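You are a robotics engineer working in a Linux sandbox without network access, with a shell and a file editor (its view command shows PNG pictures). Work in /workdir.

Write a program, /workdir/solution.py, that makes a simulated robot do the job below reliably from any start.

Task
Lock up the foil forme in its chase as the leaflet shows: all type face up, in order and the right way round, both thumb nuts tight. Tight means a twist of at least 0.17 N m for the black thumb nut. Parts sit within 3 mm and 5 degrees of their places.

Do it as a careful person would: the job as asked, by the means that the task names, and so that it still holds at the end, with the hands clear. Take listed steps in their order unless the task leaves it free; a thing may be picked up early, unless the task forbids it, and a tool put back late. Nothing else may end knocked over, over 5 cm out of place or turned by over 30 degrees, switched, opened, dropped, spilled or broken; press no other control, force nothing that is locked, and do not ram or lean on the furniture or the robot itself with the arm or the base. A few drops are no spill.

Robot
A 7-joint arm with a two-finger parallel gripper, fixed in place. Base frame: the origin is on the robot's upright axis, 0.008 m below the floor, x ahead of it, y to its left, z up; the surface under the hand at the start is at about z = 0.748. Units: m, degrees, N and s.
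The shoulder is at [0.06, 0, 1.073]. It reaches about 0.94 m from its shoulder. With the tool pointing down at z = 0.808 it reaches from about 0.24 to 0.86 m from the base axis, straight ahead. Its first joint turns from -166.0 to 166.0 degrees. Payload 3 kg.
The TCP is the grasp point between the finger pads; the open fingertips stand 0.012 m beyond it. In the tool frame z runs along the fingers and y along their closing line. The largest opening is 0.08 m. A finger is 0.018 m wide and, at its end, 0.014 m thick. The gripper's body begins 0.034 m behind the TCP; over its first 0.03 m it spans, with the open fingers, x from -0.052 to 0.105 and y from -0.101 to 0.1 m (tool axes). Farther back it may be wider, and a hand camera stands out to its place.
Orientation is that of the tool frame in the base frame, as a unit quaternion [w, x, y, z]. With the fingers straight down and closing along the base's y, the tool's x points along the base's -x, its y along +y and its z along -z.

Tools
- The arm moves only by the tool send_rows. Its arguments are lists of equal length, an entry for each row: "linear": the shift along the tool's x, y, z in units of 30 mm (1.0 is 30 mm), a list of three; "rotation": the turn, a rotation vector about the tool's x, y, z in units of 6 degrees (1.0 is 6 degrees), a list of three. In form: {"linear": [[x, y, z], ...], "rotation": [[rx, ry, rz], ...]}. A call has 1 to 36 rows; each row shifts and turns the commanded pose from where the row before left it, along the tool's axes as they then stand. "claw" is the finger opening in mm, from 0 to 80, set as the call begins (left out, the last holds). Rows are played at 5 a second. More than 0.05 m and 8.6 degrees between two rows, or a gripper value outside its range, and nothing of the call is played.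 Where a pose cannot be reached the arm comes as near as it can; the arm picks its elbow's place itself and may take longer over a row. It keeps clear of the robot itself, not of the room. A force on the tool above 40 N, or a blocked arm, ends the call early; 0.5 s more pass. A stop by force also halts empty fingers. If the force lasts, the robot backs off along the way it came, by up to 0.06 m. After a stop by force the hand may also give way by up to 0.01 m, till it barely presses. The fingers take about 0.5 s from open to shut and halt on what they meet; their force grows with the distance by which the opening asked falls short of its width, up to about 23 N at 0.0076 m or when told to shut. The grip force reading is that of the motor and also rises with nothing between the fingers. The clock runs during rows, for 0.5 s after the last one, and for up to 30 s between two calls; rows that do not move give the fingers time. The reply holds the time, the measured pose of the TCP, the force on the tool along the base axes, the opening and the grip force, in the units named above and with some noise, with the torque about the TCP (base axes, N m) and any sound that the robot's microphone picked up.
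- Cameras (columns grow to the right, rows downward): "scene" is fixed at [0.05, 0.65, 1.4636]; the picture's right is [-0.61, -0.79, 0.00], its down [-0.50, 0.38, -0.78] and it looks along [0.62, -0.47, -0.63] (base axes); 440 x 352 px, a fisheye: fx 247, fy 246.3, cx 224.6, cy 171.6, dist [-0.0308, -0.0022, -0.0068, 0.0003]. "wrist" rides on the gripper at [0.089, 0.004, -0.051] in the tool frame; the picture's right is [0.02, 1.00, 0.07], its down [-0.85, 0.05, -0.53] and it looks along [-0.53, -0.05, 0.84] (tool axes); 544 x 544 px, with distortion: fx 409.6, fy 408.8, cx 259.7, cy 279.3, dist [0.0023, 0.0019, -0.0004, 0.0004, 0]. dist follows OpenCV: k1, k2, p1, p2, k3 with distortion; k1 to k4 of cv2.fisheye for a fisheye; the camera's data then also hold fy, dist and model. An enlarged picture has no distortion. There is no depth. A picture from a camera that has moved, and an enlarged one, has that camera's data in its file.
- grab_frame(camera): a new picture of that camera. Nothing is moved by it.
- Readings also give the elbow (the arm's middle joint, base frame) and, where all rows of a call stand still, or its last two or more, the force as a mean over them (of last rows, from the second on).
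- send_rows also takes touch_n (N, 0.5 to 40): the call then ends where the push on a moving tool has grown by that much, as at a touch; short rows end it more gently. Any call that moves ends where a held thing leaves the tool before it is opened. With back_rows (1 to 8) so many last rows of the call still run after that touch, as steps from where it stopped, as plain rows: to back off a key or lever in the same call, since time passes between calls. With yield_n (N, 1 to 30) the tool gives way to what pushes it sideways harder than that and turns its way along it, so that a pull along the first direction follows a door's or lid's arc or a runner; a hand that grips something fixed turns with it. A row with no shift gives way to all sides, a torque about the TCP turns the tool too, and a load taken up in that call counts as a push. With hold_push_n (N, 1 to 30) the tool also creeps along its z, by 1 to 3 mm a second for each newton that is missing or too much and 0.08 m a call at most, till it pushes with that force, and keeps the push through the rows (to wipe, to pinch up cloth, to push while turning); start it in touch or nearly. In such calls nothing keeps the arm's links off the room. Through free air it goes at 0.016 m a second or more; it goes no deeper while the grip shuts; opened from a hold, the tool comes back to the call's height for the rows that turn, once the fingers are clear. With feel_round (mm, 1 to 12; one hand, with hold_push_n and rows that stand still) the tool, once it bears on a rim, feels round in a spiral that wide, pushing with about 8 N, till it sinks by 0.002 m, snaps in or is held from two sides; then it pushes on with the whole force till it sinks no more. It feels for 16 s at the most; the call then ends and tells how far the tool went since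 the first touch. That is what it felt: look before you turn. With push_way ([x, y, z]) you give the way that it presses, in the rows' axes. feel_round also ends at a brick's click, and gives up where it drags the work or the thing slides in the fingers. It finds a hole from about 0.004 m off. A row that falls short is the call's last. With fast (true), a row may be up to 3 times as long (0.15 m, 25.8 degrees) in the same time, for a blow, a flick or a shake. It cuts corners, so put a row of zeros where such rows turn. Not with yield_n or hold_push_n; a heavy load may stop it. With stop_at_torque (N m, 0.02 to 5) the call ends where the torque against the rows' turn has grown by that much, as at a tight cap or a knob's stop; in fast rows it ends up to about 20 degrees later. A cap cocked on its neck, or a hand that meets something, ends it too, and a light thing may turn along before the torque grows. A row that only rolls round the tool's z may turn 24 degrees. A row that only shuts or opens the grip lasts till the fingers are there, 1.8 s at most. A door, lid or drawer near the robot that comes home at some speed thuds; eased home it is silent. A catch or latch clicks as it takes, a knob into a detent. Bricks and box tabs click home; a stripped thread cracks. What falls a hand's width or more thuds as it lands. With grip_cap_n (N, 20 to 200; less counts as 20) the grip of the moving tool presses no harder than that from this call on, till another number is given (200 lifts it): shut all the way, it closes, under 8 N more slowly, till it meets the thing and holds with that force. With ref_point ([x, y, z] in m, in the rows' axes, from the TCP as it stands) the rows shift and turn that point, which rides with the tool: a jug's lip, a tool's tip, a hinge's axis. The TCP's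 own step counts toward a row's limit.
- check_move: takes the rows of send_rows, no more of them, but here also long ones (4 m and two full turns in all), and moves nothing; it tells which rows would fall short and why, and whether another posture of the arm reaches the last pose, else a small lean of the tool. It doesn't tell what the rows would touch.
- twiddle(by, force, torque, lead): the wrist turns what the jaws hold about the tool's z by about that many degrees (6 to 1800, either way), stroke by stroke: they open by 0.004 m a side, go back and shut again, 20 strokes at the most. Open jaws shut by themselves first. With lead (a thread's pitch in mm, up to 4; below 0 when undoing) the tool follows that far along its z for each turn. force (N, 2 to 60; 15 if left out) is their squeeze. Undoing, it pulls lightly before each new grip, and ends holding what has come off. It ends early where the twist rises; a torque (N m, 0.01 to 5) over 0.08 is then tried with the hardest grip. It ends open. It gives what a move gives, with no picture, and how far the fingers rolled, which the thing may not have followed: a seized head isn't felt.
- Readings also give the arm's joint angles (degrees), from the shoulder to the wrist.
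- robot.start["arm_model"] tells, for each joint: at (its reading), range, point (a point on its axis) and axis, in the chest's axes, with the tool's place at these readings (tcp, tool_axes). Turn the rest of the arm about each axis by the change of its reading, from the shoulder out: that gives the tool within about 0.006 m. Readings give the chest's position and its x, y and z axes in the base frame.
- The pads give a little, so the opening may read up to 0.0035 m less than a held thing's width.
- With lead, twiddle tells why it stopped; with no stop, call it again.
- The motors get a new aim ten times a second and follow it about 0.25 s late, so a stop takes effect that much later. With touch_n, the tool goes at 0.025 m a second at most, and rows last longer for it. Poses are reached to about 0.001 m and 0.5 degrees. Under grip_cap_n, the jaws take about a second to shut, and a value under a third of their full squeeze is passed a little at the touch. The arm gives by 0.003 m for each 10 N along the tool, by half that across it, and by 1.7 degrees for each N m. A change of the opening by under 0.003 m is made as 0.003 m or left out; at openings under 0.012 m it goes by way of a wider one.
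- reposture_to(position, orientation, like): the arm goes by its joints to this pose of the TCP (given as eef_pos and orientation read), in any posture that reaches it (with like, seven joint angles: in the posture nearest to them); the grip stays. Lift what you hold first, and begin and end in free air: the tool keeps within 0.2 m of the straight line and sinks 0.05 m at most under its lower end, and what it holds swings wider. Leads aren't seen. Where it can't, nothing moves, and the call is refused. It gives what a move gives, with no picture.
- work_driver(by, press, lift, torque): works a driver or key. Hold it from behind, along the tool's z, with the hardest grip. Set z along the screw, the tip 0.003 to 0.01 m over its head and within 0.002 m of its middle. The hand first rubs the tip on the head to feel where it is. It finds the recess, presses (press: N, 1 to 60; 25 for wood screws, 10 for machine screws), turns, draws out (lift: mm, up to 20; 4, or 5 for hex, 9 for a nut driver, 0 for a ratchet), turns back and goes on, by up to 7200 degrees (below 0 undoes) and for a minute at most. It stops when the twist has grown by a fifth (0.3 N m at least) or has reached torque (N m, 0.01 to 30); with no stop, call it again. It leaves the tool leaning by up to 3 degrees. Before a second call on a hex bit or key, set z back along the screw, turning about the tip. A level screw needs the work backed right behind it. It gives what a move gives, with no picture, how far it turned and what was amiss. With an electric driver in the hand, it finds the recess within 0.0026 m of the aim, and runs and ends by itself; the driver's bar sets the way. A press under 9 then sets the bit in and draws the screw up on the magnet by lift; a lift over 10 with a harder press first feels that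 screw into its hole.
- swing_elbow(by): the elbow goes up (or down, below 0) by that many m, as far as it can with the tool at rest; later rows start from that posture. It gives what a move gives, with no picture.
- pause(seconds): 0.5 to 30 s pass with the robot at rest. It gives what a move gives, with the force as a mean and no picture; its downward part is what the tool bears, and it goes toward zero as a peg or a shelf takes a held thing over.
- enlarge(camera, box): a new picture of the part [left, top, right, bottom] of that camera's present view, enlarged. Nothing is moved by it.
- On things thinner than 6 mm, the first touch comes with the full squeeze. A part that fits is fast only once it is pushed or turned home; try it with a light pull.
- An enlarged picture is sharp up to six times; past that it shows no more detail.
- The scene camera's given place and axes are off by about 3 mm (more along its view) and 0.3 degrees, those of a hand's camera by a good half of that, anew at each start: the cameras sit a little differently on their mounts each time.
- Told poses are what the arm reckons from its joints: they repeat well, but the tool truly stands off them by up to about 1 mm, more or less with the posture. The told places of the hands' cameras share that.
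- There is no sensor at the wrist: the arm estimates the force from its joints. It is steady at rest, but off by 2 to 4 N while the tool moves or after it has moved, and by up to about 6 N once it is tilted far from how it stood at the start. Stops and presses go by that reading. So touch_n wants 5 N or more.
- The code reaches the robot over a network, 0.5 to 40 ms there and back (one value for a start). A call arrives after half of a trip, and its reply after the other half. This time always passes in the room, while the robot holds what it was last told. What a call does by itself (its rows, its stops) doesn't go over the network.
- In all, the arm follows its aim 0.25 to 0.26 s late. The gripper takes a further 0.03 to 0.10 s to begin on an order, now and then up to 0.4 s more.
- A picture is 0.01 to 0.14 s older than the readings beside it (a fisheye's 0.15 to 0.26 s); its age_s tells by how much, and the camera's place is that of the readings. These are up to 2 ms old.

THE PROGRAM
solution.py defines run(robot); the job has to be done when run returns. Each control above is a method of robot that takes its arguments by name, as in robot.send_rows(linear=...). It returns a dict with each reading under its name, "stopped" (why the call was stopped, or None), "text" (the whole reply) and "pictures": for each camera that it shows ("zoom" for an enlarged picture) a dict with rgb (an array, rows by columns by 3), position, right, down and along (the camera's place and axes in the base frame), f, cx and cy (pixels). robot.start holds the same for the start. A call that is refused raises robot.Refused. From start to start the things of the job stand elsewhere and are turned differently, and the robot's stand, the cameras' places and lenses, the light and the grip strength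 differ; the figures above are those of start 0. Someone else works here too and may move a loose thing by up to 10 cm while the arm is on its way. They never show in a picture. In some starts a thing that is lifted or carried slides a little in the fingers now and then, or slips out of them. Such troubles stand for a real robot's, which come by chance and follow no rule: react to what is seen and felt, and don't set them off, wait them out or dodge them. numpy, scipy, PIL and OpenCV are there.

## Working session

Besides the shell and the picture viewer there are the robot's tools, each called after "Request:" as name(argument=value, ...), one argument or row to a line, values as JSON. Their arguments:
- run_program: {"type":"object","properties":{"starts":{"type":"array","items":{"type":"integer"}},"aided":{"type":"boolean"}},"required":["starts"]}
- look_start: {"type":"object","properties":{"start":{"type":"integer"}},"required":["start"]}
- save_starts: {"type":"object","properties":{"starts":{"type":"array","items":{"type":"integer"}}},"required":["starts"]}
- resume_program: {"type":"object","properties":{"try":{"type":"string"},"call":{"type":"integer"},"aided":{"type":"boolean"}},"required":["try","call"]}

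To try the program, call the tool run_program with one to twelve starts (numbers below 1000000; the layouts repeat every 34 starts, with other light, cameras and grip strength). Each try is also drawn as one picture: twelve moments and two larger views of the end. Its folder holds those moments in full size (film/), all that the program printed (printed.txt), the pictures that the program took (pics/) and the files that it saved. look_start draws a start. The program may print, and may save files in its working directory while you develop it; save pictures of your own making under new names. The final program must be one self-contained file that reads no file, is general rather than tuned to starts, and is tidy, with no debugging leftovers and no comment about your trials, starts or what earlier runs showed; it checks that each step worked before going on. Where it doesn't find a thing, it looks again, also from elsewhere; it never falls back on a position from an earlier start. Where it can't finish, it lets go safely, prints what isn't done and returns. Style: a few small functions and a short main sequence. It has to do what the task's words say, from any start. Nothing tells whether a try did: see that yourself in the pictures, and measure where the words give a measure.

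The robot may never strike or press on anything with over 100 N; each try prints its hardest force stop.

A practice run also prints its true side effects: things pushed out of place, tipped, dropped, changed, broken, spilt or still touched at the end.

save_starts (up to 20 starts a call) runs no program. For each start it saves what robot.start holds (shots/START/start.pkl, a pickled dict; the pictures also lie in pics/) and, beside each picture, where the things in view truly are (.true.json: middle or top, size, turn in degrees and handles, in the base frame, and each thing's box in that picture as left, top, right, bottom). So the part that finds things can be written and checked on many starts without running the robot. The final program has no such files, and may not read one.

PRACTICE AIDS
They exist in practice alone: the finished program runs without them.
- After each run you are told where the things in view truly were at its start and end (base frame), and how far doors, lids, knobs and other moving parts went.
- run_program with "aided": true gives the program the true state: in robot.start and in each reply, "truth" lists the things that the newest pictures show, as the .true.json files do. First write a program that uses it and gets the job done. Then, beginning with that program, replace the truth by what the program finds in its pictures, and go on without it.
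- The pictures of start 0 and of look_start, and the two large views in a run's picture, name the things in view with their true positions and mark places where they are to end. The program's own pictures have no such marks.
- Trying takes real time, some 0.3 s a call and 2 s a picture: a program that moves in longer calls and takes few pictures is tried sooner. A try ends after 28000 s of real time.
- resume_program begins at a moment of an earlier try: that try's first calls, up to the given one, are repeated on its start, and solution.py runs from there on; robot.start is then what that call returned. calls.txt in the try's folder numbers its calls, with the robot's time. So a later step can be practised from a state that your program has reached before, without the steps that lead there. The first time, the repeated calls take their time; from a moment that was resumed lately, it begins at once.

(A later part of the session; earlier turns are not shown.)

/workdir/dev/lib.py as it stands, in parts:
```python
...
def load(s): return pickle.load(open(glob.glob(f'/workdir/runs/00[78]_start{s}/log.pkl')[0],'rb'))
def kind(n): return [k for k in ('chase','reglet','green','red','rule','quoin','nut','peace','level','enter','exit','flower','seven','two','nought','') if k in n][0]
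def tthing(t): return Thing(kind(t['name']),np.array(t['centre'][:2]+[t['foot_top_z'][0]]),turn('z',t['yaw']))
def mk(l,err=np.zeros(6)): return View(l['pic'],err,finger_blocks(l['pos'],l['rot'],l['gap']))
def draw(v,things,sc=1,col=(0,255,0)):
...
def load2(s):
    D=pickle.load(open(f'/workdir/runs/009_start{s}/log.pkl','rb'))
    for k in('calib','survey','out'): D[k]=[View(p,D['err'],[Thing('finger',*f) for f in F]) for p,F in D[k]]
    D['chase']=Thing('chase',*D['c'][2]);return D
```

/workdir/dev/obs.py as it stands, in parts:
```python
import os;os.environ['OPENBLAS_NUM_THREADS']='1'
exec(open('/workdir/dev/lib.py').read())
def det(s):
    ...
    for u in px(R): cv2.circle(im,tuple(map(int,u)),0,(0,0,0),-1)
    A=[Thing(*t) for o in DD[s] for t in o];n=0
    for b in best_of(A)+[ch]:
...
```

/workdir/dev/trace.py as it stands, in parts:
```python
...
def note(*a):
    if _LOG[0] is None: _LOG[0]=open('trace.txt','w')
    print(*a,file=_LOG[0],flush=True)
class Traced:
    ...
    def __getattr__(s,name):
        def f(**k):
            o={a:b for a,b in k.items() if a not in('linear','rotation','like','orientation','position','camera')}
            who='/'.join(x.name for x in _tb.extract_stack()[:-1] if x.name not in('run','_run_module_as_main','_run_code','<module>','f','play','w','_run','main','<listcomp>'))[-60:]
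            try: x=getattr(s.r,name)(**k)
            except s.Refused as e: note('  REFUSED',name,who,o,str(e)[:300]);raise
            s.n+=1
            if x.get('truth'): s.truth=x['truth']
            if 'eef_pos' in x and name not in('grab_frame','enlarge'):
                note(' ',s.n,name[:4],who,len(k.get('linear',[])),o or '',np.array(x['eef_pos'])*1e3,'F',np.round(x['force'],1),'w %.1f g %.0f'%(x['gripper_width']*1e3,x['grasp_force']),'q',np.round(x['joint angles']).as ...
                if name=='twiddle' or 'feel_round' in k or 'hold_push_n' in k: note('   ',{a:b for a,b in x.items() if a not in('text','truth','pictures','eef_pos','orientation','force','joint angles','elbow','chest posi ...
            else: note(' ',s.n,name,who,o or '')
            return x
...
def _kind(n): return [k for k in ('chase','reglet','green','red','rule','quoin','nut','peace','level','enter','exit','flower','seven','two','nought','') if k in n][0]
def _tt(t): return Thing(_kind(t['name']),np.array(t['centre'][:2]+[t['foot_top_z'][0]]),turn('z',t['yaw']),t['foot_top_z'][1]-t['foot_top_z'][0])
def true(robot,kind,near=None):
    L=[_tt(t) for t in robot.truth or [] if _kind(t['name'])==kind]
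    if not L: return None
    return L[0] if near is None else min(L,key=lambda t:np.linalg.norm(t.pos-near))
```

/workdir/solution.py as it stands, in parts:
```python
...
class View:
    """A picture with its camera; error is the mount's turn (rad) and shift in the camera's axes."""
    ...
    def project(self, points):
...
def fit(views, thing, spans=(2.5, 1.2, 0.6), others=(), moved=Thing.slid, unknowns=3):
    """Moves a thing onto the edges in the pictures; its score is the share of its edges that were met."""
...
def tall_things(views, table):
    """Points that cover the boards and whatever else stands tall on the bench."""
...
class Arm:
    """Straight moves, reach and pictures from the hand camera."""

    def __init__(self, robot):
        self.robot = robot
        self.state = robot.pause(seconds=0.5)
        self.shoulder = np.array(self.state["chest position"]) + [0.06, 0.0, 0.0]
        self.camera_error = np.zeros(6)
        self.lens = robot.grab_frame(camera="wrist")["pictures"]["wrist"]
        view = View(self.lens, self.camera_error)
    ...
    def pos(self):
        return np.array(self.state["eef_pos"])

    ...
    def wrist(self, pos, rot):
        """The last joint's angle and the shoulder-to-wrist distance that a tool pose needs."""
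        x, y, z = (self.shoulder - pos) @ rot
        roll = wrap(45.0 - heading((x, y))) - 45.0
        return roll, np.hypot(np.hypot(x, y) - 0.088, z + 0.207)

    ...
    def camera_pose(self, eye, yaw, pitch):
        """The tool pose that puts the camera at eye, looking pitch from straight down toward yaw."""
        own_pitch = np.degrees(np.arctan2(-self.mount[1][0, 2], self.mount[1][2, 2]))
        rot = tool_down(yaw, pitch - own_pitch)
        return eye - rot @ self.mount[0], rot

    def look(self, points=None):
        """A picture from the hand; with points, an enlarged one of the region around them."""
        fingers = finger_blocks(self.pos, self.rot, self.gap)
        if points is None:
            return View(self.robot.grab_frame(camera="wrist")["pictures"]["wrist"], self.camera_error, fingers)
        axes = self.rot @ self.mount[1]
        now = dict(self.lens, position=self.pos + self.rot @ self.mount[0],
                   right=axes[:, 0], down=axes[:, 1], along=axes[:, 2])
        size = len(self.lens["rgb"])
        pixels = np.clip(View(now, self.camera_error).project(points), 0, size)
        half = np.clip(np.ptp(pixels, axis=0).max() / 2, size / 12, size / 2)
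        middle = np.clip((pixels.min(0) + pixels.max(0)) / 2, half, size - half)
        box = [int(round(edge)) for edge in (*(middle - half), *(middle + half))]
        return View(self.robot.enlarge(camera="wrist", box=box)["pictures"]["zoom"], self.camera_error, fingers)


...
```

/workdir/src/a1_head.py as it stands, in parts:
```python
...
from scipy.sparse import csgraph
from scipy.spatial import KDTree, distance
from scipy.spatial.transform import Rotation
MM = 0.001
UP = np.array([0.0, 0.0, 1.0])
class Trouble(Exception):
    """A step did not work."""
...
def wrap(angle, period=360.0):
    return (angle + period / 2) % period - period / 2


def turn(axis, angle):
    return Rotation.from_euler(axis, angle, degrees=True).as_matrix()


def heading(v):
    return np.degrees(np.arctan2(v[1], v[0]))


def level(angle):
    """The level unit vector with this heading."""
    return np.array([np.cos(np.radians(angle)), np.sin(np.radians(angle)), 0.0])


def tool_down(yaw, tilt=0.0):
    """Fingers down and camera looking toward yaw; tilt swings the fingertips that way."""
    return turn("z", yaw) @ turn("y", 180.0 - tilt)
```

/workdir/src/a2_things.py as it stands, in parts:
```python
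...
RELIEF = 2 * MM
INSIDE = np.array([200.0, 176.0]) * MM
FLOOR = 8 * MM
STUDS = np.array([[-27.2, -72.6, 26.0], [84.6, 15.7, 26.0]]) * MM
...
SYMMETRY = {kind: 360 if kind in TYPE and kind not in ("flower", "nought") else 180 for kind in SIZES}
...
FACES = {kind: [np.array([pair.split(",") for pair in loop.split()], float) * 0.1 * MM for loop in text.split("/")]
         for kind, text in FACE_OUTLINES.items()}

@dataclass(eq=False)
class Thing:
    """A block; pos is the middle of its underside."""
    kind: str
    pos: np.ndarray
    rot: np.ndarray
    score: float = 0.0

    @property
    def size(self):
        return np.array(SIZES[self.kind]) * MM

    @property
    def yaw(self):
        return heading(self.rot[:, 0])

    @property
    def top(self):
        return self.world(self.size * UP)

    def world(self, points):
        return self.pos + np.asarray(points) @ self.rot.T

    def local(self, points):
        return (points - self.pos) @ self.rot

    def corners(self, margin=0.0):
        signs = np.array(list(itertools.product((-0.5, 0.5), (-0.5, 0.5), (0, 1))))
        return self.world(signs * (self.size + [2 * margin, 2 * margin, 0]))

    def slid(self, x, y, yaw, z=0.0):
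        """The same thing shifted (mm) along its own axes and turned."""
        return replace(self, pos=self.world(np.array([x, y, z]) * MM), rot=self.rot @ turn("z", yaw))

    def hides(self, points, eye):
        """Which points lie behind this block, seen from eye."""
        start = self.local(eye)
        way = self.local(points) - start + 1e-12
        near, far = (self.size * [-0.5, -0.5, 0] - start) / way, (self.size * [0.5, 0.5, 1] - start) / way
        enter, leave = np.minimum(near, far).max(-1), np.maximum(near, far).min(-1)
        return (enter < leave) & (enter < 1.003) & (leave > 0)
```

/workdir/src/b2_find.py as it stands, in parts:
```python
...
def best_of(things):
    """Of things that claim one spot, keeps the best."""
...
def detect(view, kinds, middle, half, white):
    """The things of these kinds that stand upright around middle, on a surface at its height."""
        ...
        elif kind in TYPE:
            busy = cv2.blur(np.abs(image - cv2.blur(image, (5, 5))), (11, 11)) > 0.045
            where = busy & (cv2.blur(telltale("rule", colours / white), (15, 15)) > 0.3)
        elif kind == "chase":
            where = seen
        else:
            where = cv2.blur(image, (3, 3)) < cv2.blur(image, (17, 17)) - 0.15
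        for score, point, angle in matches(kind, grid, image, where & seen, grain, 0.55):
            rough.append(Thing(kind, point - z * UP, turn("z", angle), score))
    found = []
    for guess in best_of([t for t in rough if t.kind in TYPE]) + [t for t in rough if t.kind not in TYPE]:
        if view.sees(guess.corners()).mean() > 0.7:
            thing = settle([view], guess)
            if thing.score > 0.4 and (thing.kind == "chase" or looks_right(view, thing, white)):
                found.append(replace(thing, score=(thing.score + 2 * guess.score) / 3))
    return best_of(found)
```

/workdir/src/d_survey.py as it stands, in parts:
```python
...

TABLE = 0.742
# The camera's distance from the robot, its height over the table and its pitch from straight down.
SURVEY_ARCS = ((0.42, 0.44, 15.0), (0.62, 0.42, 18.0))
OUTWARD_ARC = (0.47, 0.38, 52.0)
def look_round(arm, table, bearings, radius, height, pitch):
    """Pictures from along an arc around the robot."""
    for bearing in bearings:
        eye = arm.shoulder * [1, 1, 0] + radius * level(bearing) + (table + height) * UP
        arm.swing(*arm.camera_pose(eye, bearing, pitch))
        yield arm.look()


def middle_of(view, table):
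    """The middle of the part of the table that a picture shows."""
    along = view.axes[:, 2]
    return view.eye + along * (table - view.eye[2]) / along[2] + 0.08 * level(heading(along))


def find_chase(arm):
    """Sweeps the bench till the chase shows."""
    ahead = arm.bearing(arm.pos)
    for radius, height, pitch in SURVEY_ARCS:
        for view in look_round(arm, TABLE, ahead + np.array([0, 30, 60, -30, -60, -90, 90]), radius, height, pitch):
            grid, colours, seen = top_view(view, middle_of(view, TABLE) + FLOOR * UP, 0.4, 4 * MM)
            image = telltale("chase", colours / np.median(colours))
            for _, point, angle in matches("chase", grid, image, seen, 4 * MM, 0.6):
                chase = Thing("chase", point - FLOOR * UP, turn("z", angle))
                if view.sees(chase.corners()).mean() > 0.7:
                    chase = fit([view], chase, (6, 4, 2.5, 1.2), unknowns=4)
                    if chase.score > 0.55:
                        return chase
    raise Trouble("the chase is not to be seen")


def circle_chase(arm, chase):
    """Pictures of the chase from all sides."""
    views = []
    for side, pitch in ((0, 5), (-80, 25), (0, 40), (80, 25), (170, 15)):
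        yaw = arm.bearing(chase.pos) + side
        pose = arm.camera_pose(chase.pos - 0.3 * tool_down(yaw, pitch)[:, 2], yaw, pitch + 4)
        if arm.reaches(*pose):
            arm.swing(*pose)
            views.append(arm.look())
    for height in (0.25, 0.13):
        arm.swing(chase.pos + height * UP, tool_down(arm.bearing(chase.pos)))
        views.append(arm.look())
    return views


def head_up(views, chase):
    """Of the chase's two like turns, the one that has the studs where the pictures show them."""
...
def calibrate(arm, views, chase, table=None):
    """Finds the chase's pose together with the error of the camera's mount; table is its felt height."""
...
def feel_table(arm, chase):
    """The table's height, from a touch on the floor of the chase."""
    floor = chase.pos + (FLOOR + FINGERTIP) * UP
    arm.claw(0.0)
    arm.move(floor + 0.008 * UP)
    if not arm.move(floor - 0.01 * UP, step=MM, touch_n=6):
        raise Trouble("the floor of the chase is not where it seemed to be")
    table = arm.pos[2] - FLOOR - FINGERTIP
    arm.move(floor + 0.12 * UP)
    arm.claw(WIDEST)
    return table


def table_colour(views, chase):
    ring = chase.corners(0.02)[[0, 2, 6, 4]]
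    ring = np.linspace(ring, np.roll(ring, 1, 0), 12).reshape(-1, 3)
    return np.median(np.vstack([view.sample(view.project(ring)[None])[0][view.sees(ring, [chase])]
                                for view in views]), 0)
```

View /workdir/v/m.png

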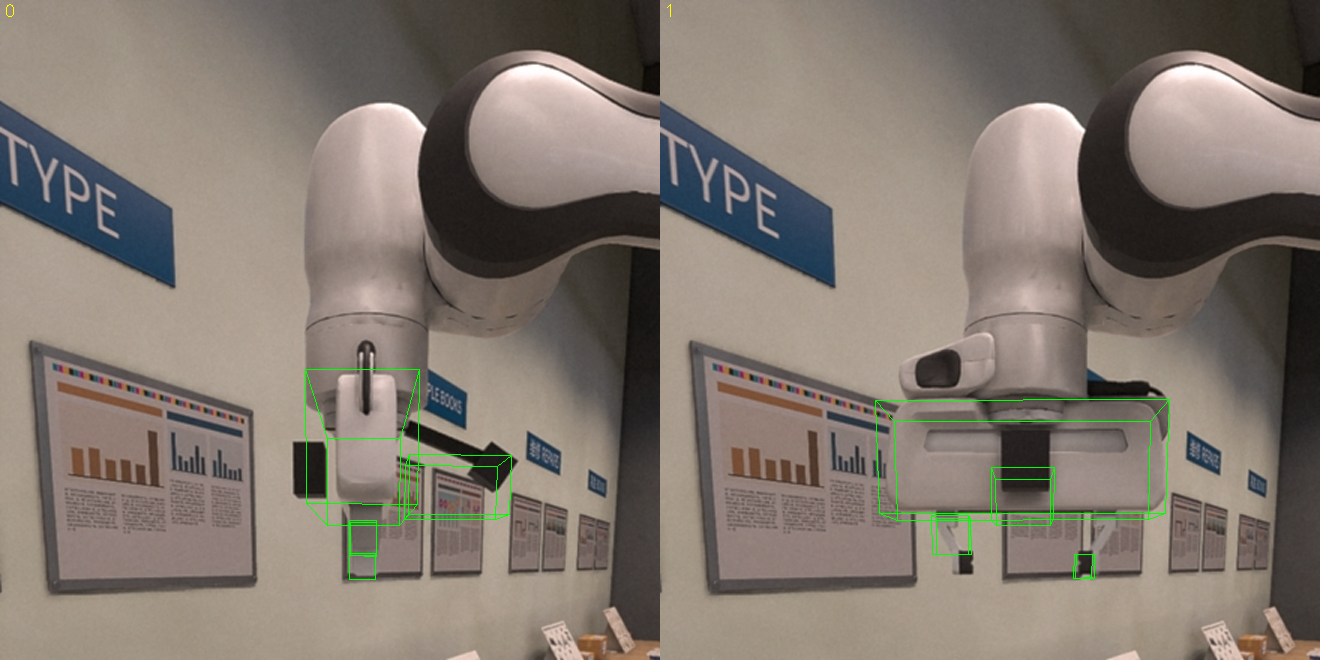

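```bash
cd /workdir
python3 - <<'EOF'
import re
def sub(p,a,b,n=1):
    s=open(p).read();assert a in s,(p,a);open(p,'w').write(s.replace(a,b) if n==0 else s.replace(a,b,n))
p='/workdir/src/a1_head.py'
open(p,'a').write('''@dataclass(eq=False)
class Pose:
    """A frame; a @ b is b, given in a's frame, seen from outside."""
    pos: np.ndarray
    rot: np.ndarray

    def __matmul__(self, inner):
        return replace(inner, pos=self.world(inner.pos), rot=self.rot @ inner.rot)

    @property
    def inverse(self):
        return Pose(-self.pos @ self.rot, self.rot.T)

    @property
    def yaw(self):
        return heading(self.rot[:, 0])

    def world(self, points):
        return self.pos + np.asarray(points) @ self.rot.T

    def local(self, points):
        return (points - self.pos) @ self.rot

    def shifted(self, shift):
        return replace(self, pos=self.pos + shift)

    def slid(self, x, y, yaw=0.0, z=0.0):
        """The same, shifted (mm) along its own axes and turned."""
        return replace(self, pos=self.world(np.array([x, y, z]) * MM), rot=self.rot @ turn("z", yaw))


''')
p='/workdir/src/a2_things.py';s=open(p).read()
s=s.replace('class Thing:','class Thing(Pose):').replace('''    kind: str
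    pos: np.ndarray
    rot: np.ndarray
''','''    kind: str
''')
s=re.sub(r'    @property\n    def yaw.*?\n\n','',s,1,re.S)
for n in('world','local','slid'): s=re.sub(r'    def %s\(.*?\n\n'%n,'',s,1,re.S)
s=s.replace('''    def hides(''','''    def skin(self):
        """Points all over the top; of the chase, on its frame and studs."""
        x, y = np.meshgrid(*(np.linspace(-side / 2, side / 2, int(side / 0.004) + 2) for side in self.size[:2]))
        points = np.c_[x.ravel(), y.ravel(), np.full(x.size, self.size[2] + RELIEF * (self.kind in FACES))]
        if self.kind == "chase":
            frame = points[np.any(np.abs(points[:, :2]) > INSIDE / 2, axis=1)]
            points = np.vstack([frame, np.clip(frame, [*-INSIDE / 2, 0], [*INSIDE / 2, 1])] +
                               [STUDS + 3 * MM * level(angle) for angle in range(0, 360, 45)])
        return self.world(points)

    def distance(self, points):
        """How far points lie outside the outline, seen from above."""
        return (np.abs(self.local(points)[..., :2]) - self.size[:2] / 2).max(-1)

    def hides(''')
open(p,'w').write(s)
sub('/workdir/src/b2_find.py','Thing(kind, point - z * UP, turn("z", angle), score)','Thing(point - z * UP, turn("z", angle), kind, score)')
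p='/workdir/src/d_survey.py'
sub(p,'Thing("chase", point - FLOOR * UP, turn("z", angle))','Thing(point - FLOOR * UP, turn("z", angle), "chase")')
sub(p,'''        arm.swing(*arm.camera_pose(eye, bearing, pitch))
        yield arm.look()''','''        if abs(bearing) < WIDEST_BEARING and arm.swing(arm.camera_pose(eye, bearing, pitch)):
            yield arm.look()''')
sub(p,'TABLE = 0.742\n','TABLE = 0.742\nWIDEST_BEARING = 105.0\n')
sub(p,'''    for radius, height, pitch in SURVEY_ARCS:
        for view in look_round(arm, TABLE, ahead + np.array([0, 30, 60, -30, -60, -90, 90]), radius, height, pitch):''','''    bearings = ahead - np.copysign(1, ahead - 20) * np.array([0, 25, 50, -25, -50, 75, 100, 125, -75])
    for arc in SURVEY_ARCS:
        for view in look_round(arm, TABLE, bearings, *arc):''')
sub(p,'''        if arm.reaches(*pose):
            arm.swing(*pose)
''','''        if arm.reaches(pose) and arm.swing(pose):
''')
sub(p,'arm.swing(chase.pos + height * UP, tool_down(arm.bearing(chase.pos)))','arm.move(Pose(chase.pos + height * UP, tool_down(arm.bearing(chase.pos))))')
sub(p,'''    floor = chase.pos + (FLOOR + FINGERTIP) * UP
    arm.claw(0.0)
    arm.move(floor + 0.008 * UP)
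    if not arm.move(floor - 0.01 * UP, step=MM, touch_n=6):
        raise Trouble("the floor of the chase is not where it seemed to be")
    table = arm.pos[2] - FLOOR - FINGERTIP
    arm.move(floor + 0.12 * UP)''','''    floor = Pose(chase.pos + (FLOOR + FINGERTIP) * UP, arm.pose.rot)
    arm.claw(0.0)
    if not arm.touch(floor, -UP, before=0.008, beyond=0.01):
        raise Trouble("the floor of the chase is not where it seemed to be")
    table = arm.pose.pos[2] - FLOOR - FINGERTIP
    arm.move(floor.shifted(0.25 * UP))''')
sub(p,'arm.bearing(arm.pos)','arm.bearing(arm.pose.pos)')
sub('/workdir/dev/lib.py',"Thing(kind(t['name']),np.array(t['centre'][:2]+[t['foot_top_z'][0]]),turn('z',t['yaw']))","Thing(np.array(t['centre'][:2]+[t['foot_top_z'][0]]),turn('z',t['yaw']),kind(t['name']))")
sub('/workdir/dev/lib.py',"finger_blocks(l['pos'],l['rot'],l['gap'])","finger_blocks(Pose(l['pos'],l['rot']),l['gap'])")
sub('/workdir/dev/lib.py',"Thing('finger',*f)","Thing(*f,'finger')")
sub('/workdir/dev/lib.py',"Thing('chase',*D['c'][2])","Thing(*D['c'][2][:2],'chase')")
sub('/workdir/dev/obs.py',"Thing(*t)","Thing(t[1],t[2],t[0],t[3])")
sub('/workdir/dev/trace.py',"Thing(_kind(t['name']),np.array(t['centre'][:2]+[t['foot_top_z'][0]]),turn('z',t['yaw']),","Thing(np.array(t['centre'][:2]+[t['foot_top_z'][0]]),turn('z',t['yaw']),_kind(t['name']),")
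EOF
cat > src/c_arm.py <<'EOF'
# ---------------------------------------------------------------- the arm

FINGERTIP = 0.012
WIDEST = 0.08
# Boxes in the tool frame (low and high corner, mm). A finger's y counts from its pad; the rest has a margin.
FINGER_BOXES = np.array([[(-9, 0, -6), (9, 14, 12)], [(-10, 0, -15), (10, 19, -6)], [(-11, 0, -36), (11, 27, -15)]])
HAND_BOXES = np.array([[(-26, -106, -150), (26, 106, -32)], [(-57, -26, -95), (0, 26, -41)],
                       [(0, -32, -105), (117, 32, -44)], [(-80, -80, -300), (80, 80, -105)]])


def finger_blocks(pose, gap):
    return [Thing(pose.world([0.0, side * (gap / 2 + 0.014), -0.046]), pose.rot, "finger") for side in (-1, 1)]


def hand_boxes(gap):
    return np.vstack([FINGER_BOXES * MM + [0.0, gap / 2, 0.0], HAND_BOXES * MM])


def hand_clearance(points, pose, gap):
    """How far the hand stays from the nearest of the points."""
    local = pose.local(points)
    local[:, 1] = np.abs(local[:, 1])
    local = local[(local[:, 1] < 0.13) & (np.abs(local[:, 0]) < 0.14) & (local[:, 2] < 0.03), None]
    boxes = hand_boxes(gap)
    return np.maximum(boxes[:, 0] - local, local - boxes[:, 1]).max(-1).min(initial=0.02)


def hand_bottom(pose, gap):
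    """The height of the hand's lowest corner."""
    slope = np.array([pose.rot[2, 0], -abs(pose.rot[2, 1]), pose.rot[2, 2]])
    return pose.pos[2] + (hand_boxes(gap) * slope).min(1).sum(1).min()


class Arm:
    """Straight moves, reach and pictures from the hand camera."""

    def __init__(self, robot):
        self.robot = robot
        self.state = robot.pause(seconds=0.5)
        self.shoulder = np.array(self.state["chest position"]) + [0.06, 0.0, 0.0]
        self.camera_error = np.zeros(6)
        self.lens = robot.grab_frame(camera="wrist")["pictures"]["wrist"]
        view = View(self.lens, self.camera_error)
        self.mount = self.pose.inverse @ Pose(view.eye, view.axes)

    @property
    def pose(self):
        turned = Rotation.from_quat(np.roll(self.state["orientation"], -1))
        return Pose(np.array(self.state["eef_pos"]), turned.as_matrix())

    @property
    def gap(self):
        return self.state["gripper_width"]

    def bearing(self, point):
        return heading(point - self.shoulder)

    def wrist(self, pose):
        """The last joint's angle and the shoulder-to-wrist distance that a tool pose needs."""
        x, y, z = pose.local(self.shoulder)
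        return wrap(45.0 - heading((x, y))) - 45.0, np.hypot(np.hypot(x, y) - 0.088, z + 0.207)

    def reaches(self, pose):
        roll, stretch = self.wrist(pose)
        return -201.0 < roll < 111.0 and stretch < 0.716

    def play(self, poses, **options):
        """Plays the poses as rows. True if they were stopped on the way."""
        steps = [a.inverse @ b for a, b in zip([self.pose] + poses, poses)]
        linear = [(step.pos / 0.03).tolist() for step in steps]
        rotation = [(Rotation.from_matrix(step.rot).as_rotvec(degrees=True) / 6).tolist() for step in steps]
        for k in range(0, len(poses), 36):
            self.state = self.robot.send_rows(linear=linear[k:k + 36], rotation=rotation[k:k + 36], **options)
            if self.state["stopped"]:
                return True
        return False

    def line(self, start, goal, step):
        """Poses along the straight way, with the hand rolling the way that its joint allows."""
        lean = Rotation.align_vectors([goal.rot[:, 2]], [start.rot[:, 2]])[0]
        spin = heading(((lean.as_matrix() @ start.rot).T @ goal.rot)[:, 0])
        spin += 360.0 * round((self.wrist(goal)[0] - self.wrist(start)[0] - spin) / 360.0)
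        length = np.linalg.norm(goal.pos - start.pos)
        angle = np.hypot(spin, np.degrees(lean.magnitude()))
        # The arm lands best from a short last row, but skips rows of about a millimetre.
        last = 1.0 / max(length / 0.0026, angle / 1.5, 1.0)
        rows = int(np.ceil(max(length / step, angle / 8.0) * (1.0 - last)))
        shares = list(np.linspace(0.0, 1.0 - last, rows + 1)[1:]) + [1.0]
        return [Pose(start.pos + (goal.pos - start.pos) * s, (lean ** s).as_matrix() @ start.rot @ turn("z", spin * s))
                for s in shares]

    def move(self, *goals, step=0.03, **options):
        """Goes straight from pose to pose and settles at the last. True if it was stopped on the way."""
        poses = [pose for start, goal in zip((self.pose,) + goals, goals) for pose in self.line(start, goal, step)]
        return self.play(poses + [goals[-1]] * 2, **options)

    def touch(self, pose, way, before=0.004, beyond=0.003):
        """Comes up to a pose along a way, slowly at the end, and goes on till it touches. True if it did."""
        if self.move(pose.shifted(-before * way), step=0.005, touch_n=9):
            return True
        creep = [pose.shifted(depth * way) for depth in np.arange(1.1 * MM - before, beyond + MM, 1.1 * MM)]
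        return self.play(creep + creep[-1:] * 2, touch_n=6)

    def swing(self, pose):
        """Goes through free air to a pose, with the elbow up. False if it can't get there."""
        like = [self.bearing(pose.pos), 15.0, 0.0, 110.0, 0.0, 60.0, self.wrist(pose)[0]]
        try:
            self.robot.reposture_to(position=pose.pos.tolist(), like=[float(angle) for angle in like],
                                    orientation=np.roll(Rotation.from_matrix(pose.rot).as_quat(), 1).tolist())
        except self.robot.Refused:
            return False
        self.state = self.robot.pause(seconds=0.5)
        return True

    def claw(self, gap):
        self.play([self.pose] * 4, claw=float(np.clip(gap / MM, 0.0, 80.0)))

    def camera_pose(self, eye, yaw, pitch):
        """The tool pose that puts the camera at eye, looking pitch from straight down toward yaw."""
        own_pitch = np.degrees(np.arctan2(-self.mount.rot[0, 2], self.mount.rot[2, 2]))
        rot = tool_down(yaw, pitch - own_pitch)
        return Pose(eye - rot @ self.mount.pos, rot)

    def look(self, points=None):
        """A picture from the hand; with points, an enlarged one of the region around them."""
        fingers = finger_blocks(self.pose, self.gap)
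        if points is None:
            return View(self.robot.grab_frame(camera="wrist")["pictures"]["wrist"], self.camera_error, fingers)
        camera = self.pose @ self.mount
        now = dict(self.lens, position=camera.pos, **dict(zip(("right", "down", "along"), camera.rot.T)))
        size = len(self.lens["rgb"])
        pixels = np.clip(View(now, self.camera_error).project(points), 0, size)
        half = np.clip(np.ptp(pixels, axis=0).max() / 2, size / 12, size / 2)
        middle = np.clip((pixels.min(0) + pixels.max(0)) / 2, half, size - half)
        box = [int(round(edge)) for edge in (*(middle - half), *(middle + half))]
        return View(self.robot.enlarge(camera="wrist", box=box)["pictures"]["zoom"], self.camera_error, fingers)


EOF
cat > src/e_bench.py <<'EOF'
class Bench:
    """What is known of the bench. Parts that are set are kept in the chase's frame."""

    def __init__(self, arm):
        self.arm = arm
        chase = find_chase(arm)
        views = circle_chase(arm, chase)
        chase = head_up(views, calibrate(arm, views, chase))
        self.chase = calibrate(arm, views, chase, feel_table(arm, chase))
        self.table = self.chase.pos[2]
        self.white = table_colour(views, self.chase)
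        self.loose, self.set, self.tall = [], [], np.empty((0, 3))
        self.survey()
        self.area = Delaunay(np.vstack([thing.corners()[:, :2] for thing in self.loose + [self.chase]]))

    def survey(self):
        """Looks over the whole bench for the loose parts and for what stands in the way."""
        arm, ahead = self.arm, self.arm.bearing(self.chase.pos)
        views = [view for arc, way in zip(SURVEY_ARCS, (1, -1))
                 for view in look_round(arm, self.table, ahead + way * np.arange(-60, 61, 20), *arc)]
        outward = list(look_round(arm, self.table, ahead + np.arange(-50, 51, 10), *OUTWARD_ARC))
        self.tall = tall_things(outward, self.table)
        self.loose = self.parts_in(views + outward[::2])

    def parts_in(self, views):
        """The parts still to be set that these pictures agree on."""
        wanted = [place.kind for place in PLACES[len(self.set):]]
        finds = [thing for view in views
                 for thing in detect(view, sorted(set(wanted)), middle_of(view, self.table), 0.4, self.white)
                 if np.linalg.norm((thing.pos - self.arm.shoulder)[:2]) < 1.02]
        votes = {thing: sum(other.score - 0.55 for other in finds
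                            if other.kind == thing.kind and np.linalg.norm(other.pos - thing.pos) < 0.005)
                 for thing in best_of(finds)}
        parts = []
        for thing in sorted(votes, key=votes.get, reverse=True):
            if votes[thing] > 0.27 and thing.kind in wanted:
                wanted.remove(thing.kind)
                parts.append(thing)
        return parts

    def things(self, without=None):
        return [self.chase @ part for part in self.set if part is not without] + [
            part for part in self.loose if part is not without]

    def obstacles(self, without=None):
        return np.vstack([self.tall, self.chase.skin()] + [thing.skin() for thing in self.things(without)])

    def room(self, obstacles, pose, gap):
        """The hand's clearance at a pose; below zero where it can't go."""
        if not self.arm.reaches(pose) or hand_bottom(pose, gap) < self.table + 0.5 * MM:
            return -1.0
        return hand_clearance(obstacles, pose, gap)

    def travel(self, goal):
        """Goes up, across and down to a pose, as low as is safe."""
        arm, start = self.arm, self.arm.pose
        for height in self.table + np.array([0.07, 0.1, 0.15, 0.2, 0.27, 0.36]):
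            over = [pose.shifted(max(height - pose.pos[2], 0.0) * UP) for pose in (start, goal)]
            if all(hand_clearance(self.tall, pose, arm.gap) > 0.006 for pose in arm.line(*over, 0.02)):
                break
        if arm.move(*over, goal):
            raise Trouble(f"the arm was stopped on its way ({arm.state['stopped']})")

    def see_chase(self, others=()):
        """Brings the chase's pose up to date from where the hand is."""
        chase = fit([self.arm.look()], self.chase, (3, 1.5, 0.8), self.things() + list(others))
        if chase.score < 0.6:
            raise Trouble("the chase is no longer where it was")
        self.chase = chase

    def see(self, part, others=()):
        """Takes a close look at a part from where the hand is. None if it isn't there."""
        view = self.arm.look(part.corners(0.015))
        seen = fit([view], part, (3, 2, 1.2, 0.6), others)
        return seen if seen.score > 0.55 else None


EOF
cat > src/f_handle.py <<'EOF'
# ---------------------------------------------------------------- handling parts

def grip_width(part, grip):
    return part.size[0] if part.kind == "nut" else np.abs(grip.rot[:, 1]) @ part.size


def grips(part, turns, offsets=(0,), tilts=(0,)):
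    """Hand poses in a part's frame: turned about it, offset (mm) along it, and tilted about the closing line."""
    tip = (6.0 if part.kind in FACES else 2.0) * MM
    poses = [Pose(np.array([offset * MM, 0.0, 0.0]), tool_down(angle, tilt))
             for tilt in tilts for offset in offsets for angle in turns]
    return [pose.shifted((tip + np.abs(pose.rot[2]) @ [0.009, 0.0, FINGERTIP]) * UP) for pose in poses]


def any_grips(part):
    """All grips by which a part can be lifted, the surest first."""
    tilts = (0, 15, -15, 30, -30, 42, -42)
    if part.size[0] > WIDEST:
        return grips(part, (0, 180), (0, 20, -20, 40, -40, 58, -58), tilts)
    return grips(part, range(0, 360, 30 if part.kind == "nut" else 90), (0,), tilts)


def twins(part):
    """The part in each turn in which it looks the same."""
    return [part.slid(0, 0, angle) for angle in range(0, 360, SYMMETRY[part.kind])]


def plan_pick(bench, part, options):
    """Of the options (grip, spot to set the part down), the first with ample room, else the roomiest.

    Gives the part in the turn to take it in, the grip, the opening and the spot; None if no option has room.
    """
    obstacles = bench.obstacles(without=part)
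    best, most = None, 0.7 * MM
    for rank, (grip, spot) in enumerate(options):
        width = grip_width(part, grip)
        there = bench.room(obstacles, spot @ grip, width + 0.004)
        for twin, spare in itertools.product(twins(part), (0.012, 0.005)) if there > most else []:
            room = min(bench.room(obstacles, twin @ grip, width + spare), there, spare / 4) - 1e-5 * rank
            if room > most:
                best, most = (twin, grip, width + spare, spot), room
    return best


def pick(bench, part, grip, gap):
    """Takes a part from just above it and lifts it."""
    arm, pose, width = bench.arm, part @ grip, grip_width(part, grip)
    arm.move(pose.slid(0, 0, 0, -35), claw=gap / MM)
    if arm.move(pose, step=0.005, touch_n=9):
        raise Trouble(f"the fingers met something beside the {part.kind}")
    arm.claw(0.0)
    if not -0.0036 < arm.gap - width < 0.0015:
        raise Trouble(f"the fingers missed the {part.kind}")
    if arm.move(arm.pose.shifted(0.05 * UP), step=0.012):
        raise Trouble(f"the {part.kind} did not come up")


def grip_now(bench, part, grip):
    """Looks how the part sits in the fingers."""
    hand = bench.arm.pose

    def slipped(thing, x, z, pitch):
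        return hand @ Pose(np.array([x, 0.0, z]) * MM, turn("y", 0.1 * pitch)) @ (hand.inverse @ thing)

    expected = hand @ grip.inverse @ Thing(np.zeros(3), np.eye(3), part.kind)
    view = bench.arm.look(expected.corners(0.012))
    seen = fit([view], expected, (3, 1.5, 0.8, 0.5), moved=slipped)
    return seen.inverse @ hand


def set_down(bench, part, grip, spot, aside=np.zeros(3)):
    """Lowers a held part, aside of its spot until it is nearly down, and lets go of it there."""
    arm, pose = bench.arm, spot @ grip
    if arm.move(pose.shifted(aside + 0.03 * UP), pose.shifted(aside + 0.004 * UP), step=0.005, touch_n=9):
        raise Trouble(f"the {part.kind} met something on its way down")
    arm.touch(pose, -UP)
    let_go(arm)


def let_go(arm):
    arm.claw(arm.gap + 0.004)
    arm.move(arm.pose.slid(0, 0, 0, -35), step=0.012)


def push(bench, part, way, distance):
    """Pushes a part in the chase from behind, about that far, until it stops."""
    arm, obstacles = bench.arm, bench.obstacles()
    length, width = np.abs(way @ part.rot) @ part.size, np.abs(np.cross(UP, way) @ part.rot) @ part.size
    options = []
    for gap, angle, side in itertools.product((0.06, 0.0), (0, 90, 180, 270), (0, 3, -3, 6, -6)):
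        if gap == 0.0 or width > WIDEST and angle % 180 == 0:
            behind = length / 2 + (0.014 if angle % 180 else 0.009)
            pose = Pose(part.pos - behind * way + side * MM * np.cross(UP, way) + (FINGERTIP + 0.004) * UP,
                        tool_down(heading(way) + angle))
            start, end = pose.shifted(-0.004 * way), pose.shifted(distance * way)
            if min(bench.room(obstacles, start, gap), bench.room(bench.tall, end, gap)) > MM:
                roll = abs(arm.wrist(pose)[0] - arm.wrist(arm.pose)[0])
                options.append((roll + 50 * abs(side) - 9000 * gap, len(options), gap, start, end))
    if not options:
        raise Trouble(f"there is no room to push the {part.kind}")
    _, _, gap, start, end = min(options)
    bench.travel(start.shifted(0.05 * UP))
    arm.move(start.shifted(0.03 * UP), claw=gap / MM)
    if arm.move(start, step=0.005, touch_n=9):
        raise Trouble(f"the fingers met something behind the {part.kind}")
    arm.touch(end, way)
    arm.move(arm.pose.shifted(-0.003 * way), arm.pose.shifted(0.05 * UP - 0.003 * way), step=0.012)


def drag(bench, pose, shift):
    """Presses the shut fingers on top of a part, where they touch it at that pose, and draws it along."""
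    arm = bench.arm
    bench.travel(pose.shifted(0.04 * UP))
    arm.claw(0.0)
    if not arm.touch(pose, -UP):
        raise Trouble("the part to be drawn along is not there")
    pressed = arm.pose.shifted(-0.003 * UP)
    arm.move(pressed, pressed.shifted(shift), step=0.004)
    arm.move(arm.pose.shifted(0.04 * UP), step=0.012)


EOF
cat > src/g_job.py <<'EOF'
# ---------------------------------------------------------------- the job

def in_chase(kind, x, y, yaw=0.0, z=0.0):
    return Thing(np.array([x, y, z]) * MM + FLOOR * UP, turn("z", yaw), kind)


# The leaflet's steps 2 to 9, in the chase's frame (mm; the head of the forme lies toward +y).
PLACES = [in_chase(*place) for place in (
    ("red", -27.5, 78.8), ("rule", -27.5, 63.8),
    ("peace", -81.7, 39.6), ("level", -45.6, 39.6), ("enter", -9.4, 39.6), ("exit", 26.7, 39.6),
    ("reglet", -27.5, 15.5),
    ("flower", -85.7, -5.7), ("seven", -60.6, -5.7), ("two", -38.5, -5.7), ("nought", -16.5, -5.7),
    ("two", 5.6, -5.7), ("flower", 30.7, -5.7),
    ("rule", -27.5, -27.0), ("green", -27.5, -45.0),
    ("green", 57.0, 15.8, 90),
    ("quoin", -27.2, -72.6), ("quoin", 84.6, 15.7, 90),
    ("nut", -27.2, -72.6, 0, 12), ("nut", 84.6, 15.7, 0, 12))]


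def landings(place):
    """The grips with which a part can go into the chase, each with the spot where it lands."""
    if place.kind == "nut":
        return [(grip, place) for grip in grips(place, range(0, 360, 30))]
    if place.kind == "quoin":
        return [(grip, place.slid(0, 0.4)) for grip in grips(place, (90, 270))]
    if place.kind == "green":
        # Beside the forme there is no room for a finger, so the grip lies beyond the forme's end.
        offset, spot = (42, place.slid(44, -2)) if place.yaw == 0 else (-58, place.slid(-28, -2))
        return [(grip, spot) for grip in grips(place, (0, 180), (offset,))]
    offsets = (0, 18, -18, 36, -36, 54, -54) if place.size[0] > WIDEST else (0,)
    return [(grip, place.slid(0.7, -back)) for back in (20, 35, 50) for grip in grips(place, (0, 180), offsets)]


def fetch(bench, place):
    """Lifts a part for a place. Gives the part, the grip and the landing spot in the chase's frame."""
    arm = bench.arm
    options = [(grip, bench.chase @ spot) for grip, spot in landings(place)]
    for part in [part for part in bench.loose if part.kind == place.kind]:
        if plan := plan_pick(bench, part, options):
            twin, grip, gap, spot = plan
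            bench.travel((twin @ grip).slid(0, 0, 0, -100))
            seen = bench.see(twin)
            if seen is None:
                raise Trouble(f"the {part.kind} is no longer where it was")
            pick(bench, seen, grip, gap)
            bench.loose.remove(part)
            return seen, grip, bench.chase.inverse @ spot
    raise Trouble(f"there is no room to take the {place.kind}")


def look_at_set(bench, part):
    """Looks at the part that was set last, from where the hand is."""
    arm = bench.arm
    bench.travel(Pose(bench.chase.world(part.pos) + 0.11 * UP, arm.pose.rot))
    bench.see_chase()
    seen = bench.see(bench.chase @ part, bench.things(without=bench.set[-1]))
    if seen is None:
        raise Trouble(f"the {part.kind} is not where it was put")
    bench.set[-1] = bench.chase.inverse @ seen
    return bench.set[-1]


def push_home(bench, place, axis):
    part = bench.set[-1]
    way = np.array([[-1.0, 0.0, 0.0], [0.0, 1.0, 0.0]])[axis]
    distance = (place.pos - part.pos) @ way
    push(bench, bench.chase @ replace(part, rot=place.rot), bench.chase.rot @ way, distance)
    bench.set[-1] = part.shifted(distance * way)


def set_part(bench, place):
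    arm = bench.arm
    part, grip, spot = fetch(bench, place)
    bench.travel((bench.chase @ spot @ grip).shifted(0.05 * UP))
    bench.see_chase([arm.pose @ grip.inverse @ Thing(np.zeros(3), np.eye(3), part.kind)])
    grip_now(bench, part, grip)
    aside = np.zeros(3) if part.kind in ("green", "quoin", "nut") else 0.004 * bench.chase.rot[:, 0]
    set_down(bench, part, grip, bench.chase @ spot, aside)
    bench.set.append(spot)
    if part.kind == "green":
        spot = look_at_set(bench, spot)
        shift = place.rot[:, 0] * ((place.pos - spot.pos) @ place.rot[:, 0])
        poses = [bench.chase @ spot @ Pose((spot.size[2] + FINGERTIP) * UP, tool_down(angle)) for angle in (90, 270)]
        drag(bench, max(poses, key=lambda pose: bench.room(bench.tall, pose, 0.0)), bench.chase.rot @ shift)
        look_at_set(bench, spot.shifted(shift))
    if part.kind != "quoin":
        push_home(bench, place, 1 if place.yaw == 0 else 0)
    part = look_at_set(bench, bench.set[-1])
    if part.kind != "quoin" and part.pos[0] - place.pos[0] > 1.2 * MM:
        push_home(bench, place, 0)
        look_at_set(bench, bench.set[-1])


EOF
sed -i 's/import KDTree, distance/import Delaunay, KDTree, distance/' src/a1_head.py
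sed -i 's/^SYMMETRY = .*/SYMMETRY = {kind: 360 if kind in TYPE else 180 for kind in SIZES} | {"flower": 180, "nought": 180, "nut": 30}/' src/a2_things.py
cat >> dev/trace.py <<'EOF'
def _d(a,b):
    if a is None or b is None: return 'None'
    return '%s %.1f'%(b.local(a.pos)/MM,wrap(a.yaw-b.yaw,SYMMETRY.get(getattr(b,'kind',''),360)))
def _hook(owner,name,after):
    f=owner[name] if isinstance(owner,dict) else getattr(owner,name)
    def w(*a,**k):
        r=f(*a,**k);after(r,*a);return r
    owner.__setitem__(name,w) if isinstance(owner,dict) else setattr(owner,name,w)
def _fit(r,views,thing,*a):
    if R_[0] and _tb.extract_stack()[-3].name in('see','see_chase'):
        t=true(R_[0],r.kind,r.pos);note('fit',r.kind,'%.2f'%r.score,'moved',_d(r,thing),'vs true',_d(r,t))
def _grip(r,bench,part,grip,*a):
    h=bench.arm.pose;t=true(R_[0],part.kind,h.pos);n=r.inverse;o=grip.inverse
    note('held',part.kind,(n.pos-o.pos)/MM,Rotation.from_matrix(n.rot@o.rot.T).as_rotvec(degrees=True),'true',None if t is None else (h.local(t.pos)-o.pos)/MM)
R_=[None]
def save(bench,name):
    T=lambda t:(t.pos,t.rot,t.kind,t.score)
    _pk.dump(dict(n=R_[0].n,err=bench.arm.camera_error,chase=T(bench.chase),loose=[T(t) for t in bench.loose],set=[T(t) for t in bench.set],rest={k:v for k,v in vars(bench).items() if k in('table','white','tall','area')}),open(name,'wb'))
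def restore(arm,name):
    D=_pk.load(open(name,'rb'));b=Bench.__new__(Bench);b.arm=arm;arm.camera_error=D['err'];vars(b).update(D['rest'])
    b.chase=Thing(*D['chase']);b.loose=[Thing(*t) for t in D['loose']];b.set=[Thing(*t) for t in D['set']];return b
def traced(robot):
    R_[0]=Traced(robot);G=globals();_hook(G,'fit',_fit);_hook(G,'grip_now',_grip);return R_[0]
EOF
sed -i "s/'STOP '+str(x\['stopped'\])/'STOP '+str(x['stopped'])[11:70]/" dev/trace.py
cat > dev/x1.py <<'EOF'
def run(robot):
    robot=traced(robot);arm=Arm(robot);bench=Bench(arm);note('loose',len(bench.loose))
    try:
        for i,place in enumerate(PLACES[:18]):
            save(bench,f'b{i}.pkl');note('=====',i,place.kind,robot.n,arm.state['t']);set_part(bench,place);note('SET',place.kind,_d(bench.set[-1],place))
        save(bench,'b18.pkl')
    except Exception: note(_tb.format_exc()[-400:])
EOF
cat src/*.py dev/trace.py dev/x1.py > solution.py; python3 -c "import solution"
```

```text
<stdin>:43: DeprecationWarning: 'count' is passed as positional argument
<stdin>:44: DeprecationWarning: 'count' is passed as positional argument
```

Request:
run_program(
  starts=[10,9],
  aided=true,
)

```text
start 10: the program ran to its end; ended at 345 s after 215 calls; force stops 0; side effects: none; picture: runs/015_start10/film.png
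truly, at the start (base frame, m): steel chase middle [0.431, -0.348, 0.747], turned -45.0 degrees; red head furniture middle [0.726, -0.222, 0.74], turned -125.0 degrees; beech reglet middle [0.751, -0.094, 0.74], turned -56.0 degrees; green furniture middle [0.292, -0.558, 0.74], turned 43.0 degrees; green furniture middle [0.135, -0.658, 0.74], turned 136.0 degrees; brass rule middle [0.655, -0.152, 0.746], turned -39.0 degrees; brass rule middle [0.392, -0.623, 0.746], turned -166.0 degrees; peace character type middle [0.659, -0.029, 0.746], turned 171.0 degrees; level character type middle [0.538, -0.073, 0.746], turned -58.0 degrees; enter character type middle [0.276, -0.499, 0.746], turned 153.0 degrees; exit character type middle [0.278, -0.651, 0.746], turned -53.0 degrees; flower ornament middle [0.466, -0.143, 0.746], turned -131.0 degrees; figure seven type middle [0.55, -0.153, 0.746], turned 134.0 degrees; figure two type middle [0.172, -0.549, 0.746], turned -115.0 degrees; figure nought type middle [0.092, -0.549, 0.746], turned 28.0 degrees; figure two type middle [0.643, -0.205, 0.746], turned -129.0 degrees
truly, at the end (base frame, m): steel chase middle [0.431, -0.348, 0.747], turned -45.0 degrees; red head furniture middle [0.467, -0.273, 0.748], turned -45.0 degrees; beech reglet middle [0.751, -0.094, 0.74], turned -56.0 degrees; green furniture middle [0.292, -0.558, 0.74], turned 43.0 degrees; green furniture middle [0.135, -0.658, 0.74], turned 136.0 degrees; brass rule middle [0.457, -0.284, 0.754], turned 135.0 degrees; brass rule middle [0.392, -0.623, 0.746], turned -166.0 degrees; peace character type middle [0.401, -0.263, 0.754], turned -45.0 degrees; level character type middle [0.403, -0.313, 0.754], turned -41.0 degrees; enter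 character type middle [0.276, -0.499, 0.746], turned 153.0 degrees; exit character type middle [0.278, -0.651, 0.746], turned -53.0 degrees; figure seven type middle [0.55, -0.153, 0.746], turned 134.0 degrees; figure two type middle [0.172, -0.549, 0.746], turned -115.0 degrees; figure nought type middle [0.092, -0.549, 0.746], turned 28.0 degrees; figure two type middle [0.643, -0.205, 0.746], turned -129.0 degrees; flower ornament middle [0.031, -0.489, 0.746], turned -73.0 degrees

start 9: the program ran to its end; ended at 780 s after 444 calls; force stops 0; side effects: none; picture: runs/015_start9/film.png
truly, at the start (base frame, m): steel chase middle [0.402, 0.408, 0.762], turned 166.0 degrees; red head furniture middle [0.714, 0.254, 0.755], turned 15.0 degrees; beech reglet middle [0.28, 0.637, 0.755], turned -115.0 degrees; green furniture middle [-0.024, 0.595, 0.755], turned -124.0 degrees; green furniture middle [0.621, 0.084, 0.755], turned -77.0 degrees; brass rule middle [0.133, 0.728, 0.76], turned -23.0 degrees; brass rule middle [0.713, 0.374, 0.76], turned -54.0 degrees; peace character type middle [0.584, 0.209, 0.76], turned -20.0 degrees; level character type middle [0.196, 0.451, 0.76], turned 119.0 degrees; enter character type middle [0.752, 0.17, 0.76], turned -25.0 degrees; exit character type middle [0.07, 0.586, 0.76], turned 78.0 degrees; flower ornament middle [0.228, 0.527, 0.76], turned -28.0 degrees; figure seven type middle [0.529, 0.269, 0.76], turned -149.0 degrees; figure two type middle [0.136, 0.411, 0.76], turned 33.0 degrees; figure nought type middle [0.639, 0.303, 0.76], turned 44.0 degrees; figure two type middle [0.13, 0.541, 0.76], turned 11.0 degrees
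truly, at the end (base frame, m): steel chase middle [0.402, 0.408, 0.762], turned 166.0 degrees; red head furniture middle [0.41, 0.325, 0.763], turned 166.0 degrees; beech reglet middle [0.424, 0.386, 0.763], turned -14.0 degrees; green furniture middle [-0.024, 0.595, 0.755], turned -124.0 degrees; green furniture middle [0.621, 0.084, 0.755], turned -77.0 degrees; brass rule middle [0.442, 0.462, 0.768], turned -14.0 degrees; brass rule middle [0.413, 0.339, 0.768], turned 166.0 degrees; enter character type middle [0.402, 0.367, 0.768], turned 166.0 degrees; exit character type middle [0.367, 0.376, 0.768], turned 166.0 degrees; flower ornament middle [0.487, 0.392, 0.768], turned -14.0 degrees; figure seven type middle [0.462, 0.398, 0.768], turned 166.0 degrees; figure two type middle [0.398, 0.414, 0.768], turned 166.0 degrees; figure nought type middle [0.42, 0.409, 0.768], turned 166.0 degrees; figure two type middle [0.441, 0.403, 0.768], turned 166.0 degrees; flower ornament middle [0.374, 0.421, 0.768], turned 166.0 degrees; wedge quoin middle [0.022, 0.495, 0.755], turned -53.0 degrees
```

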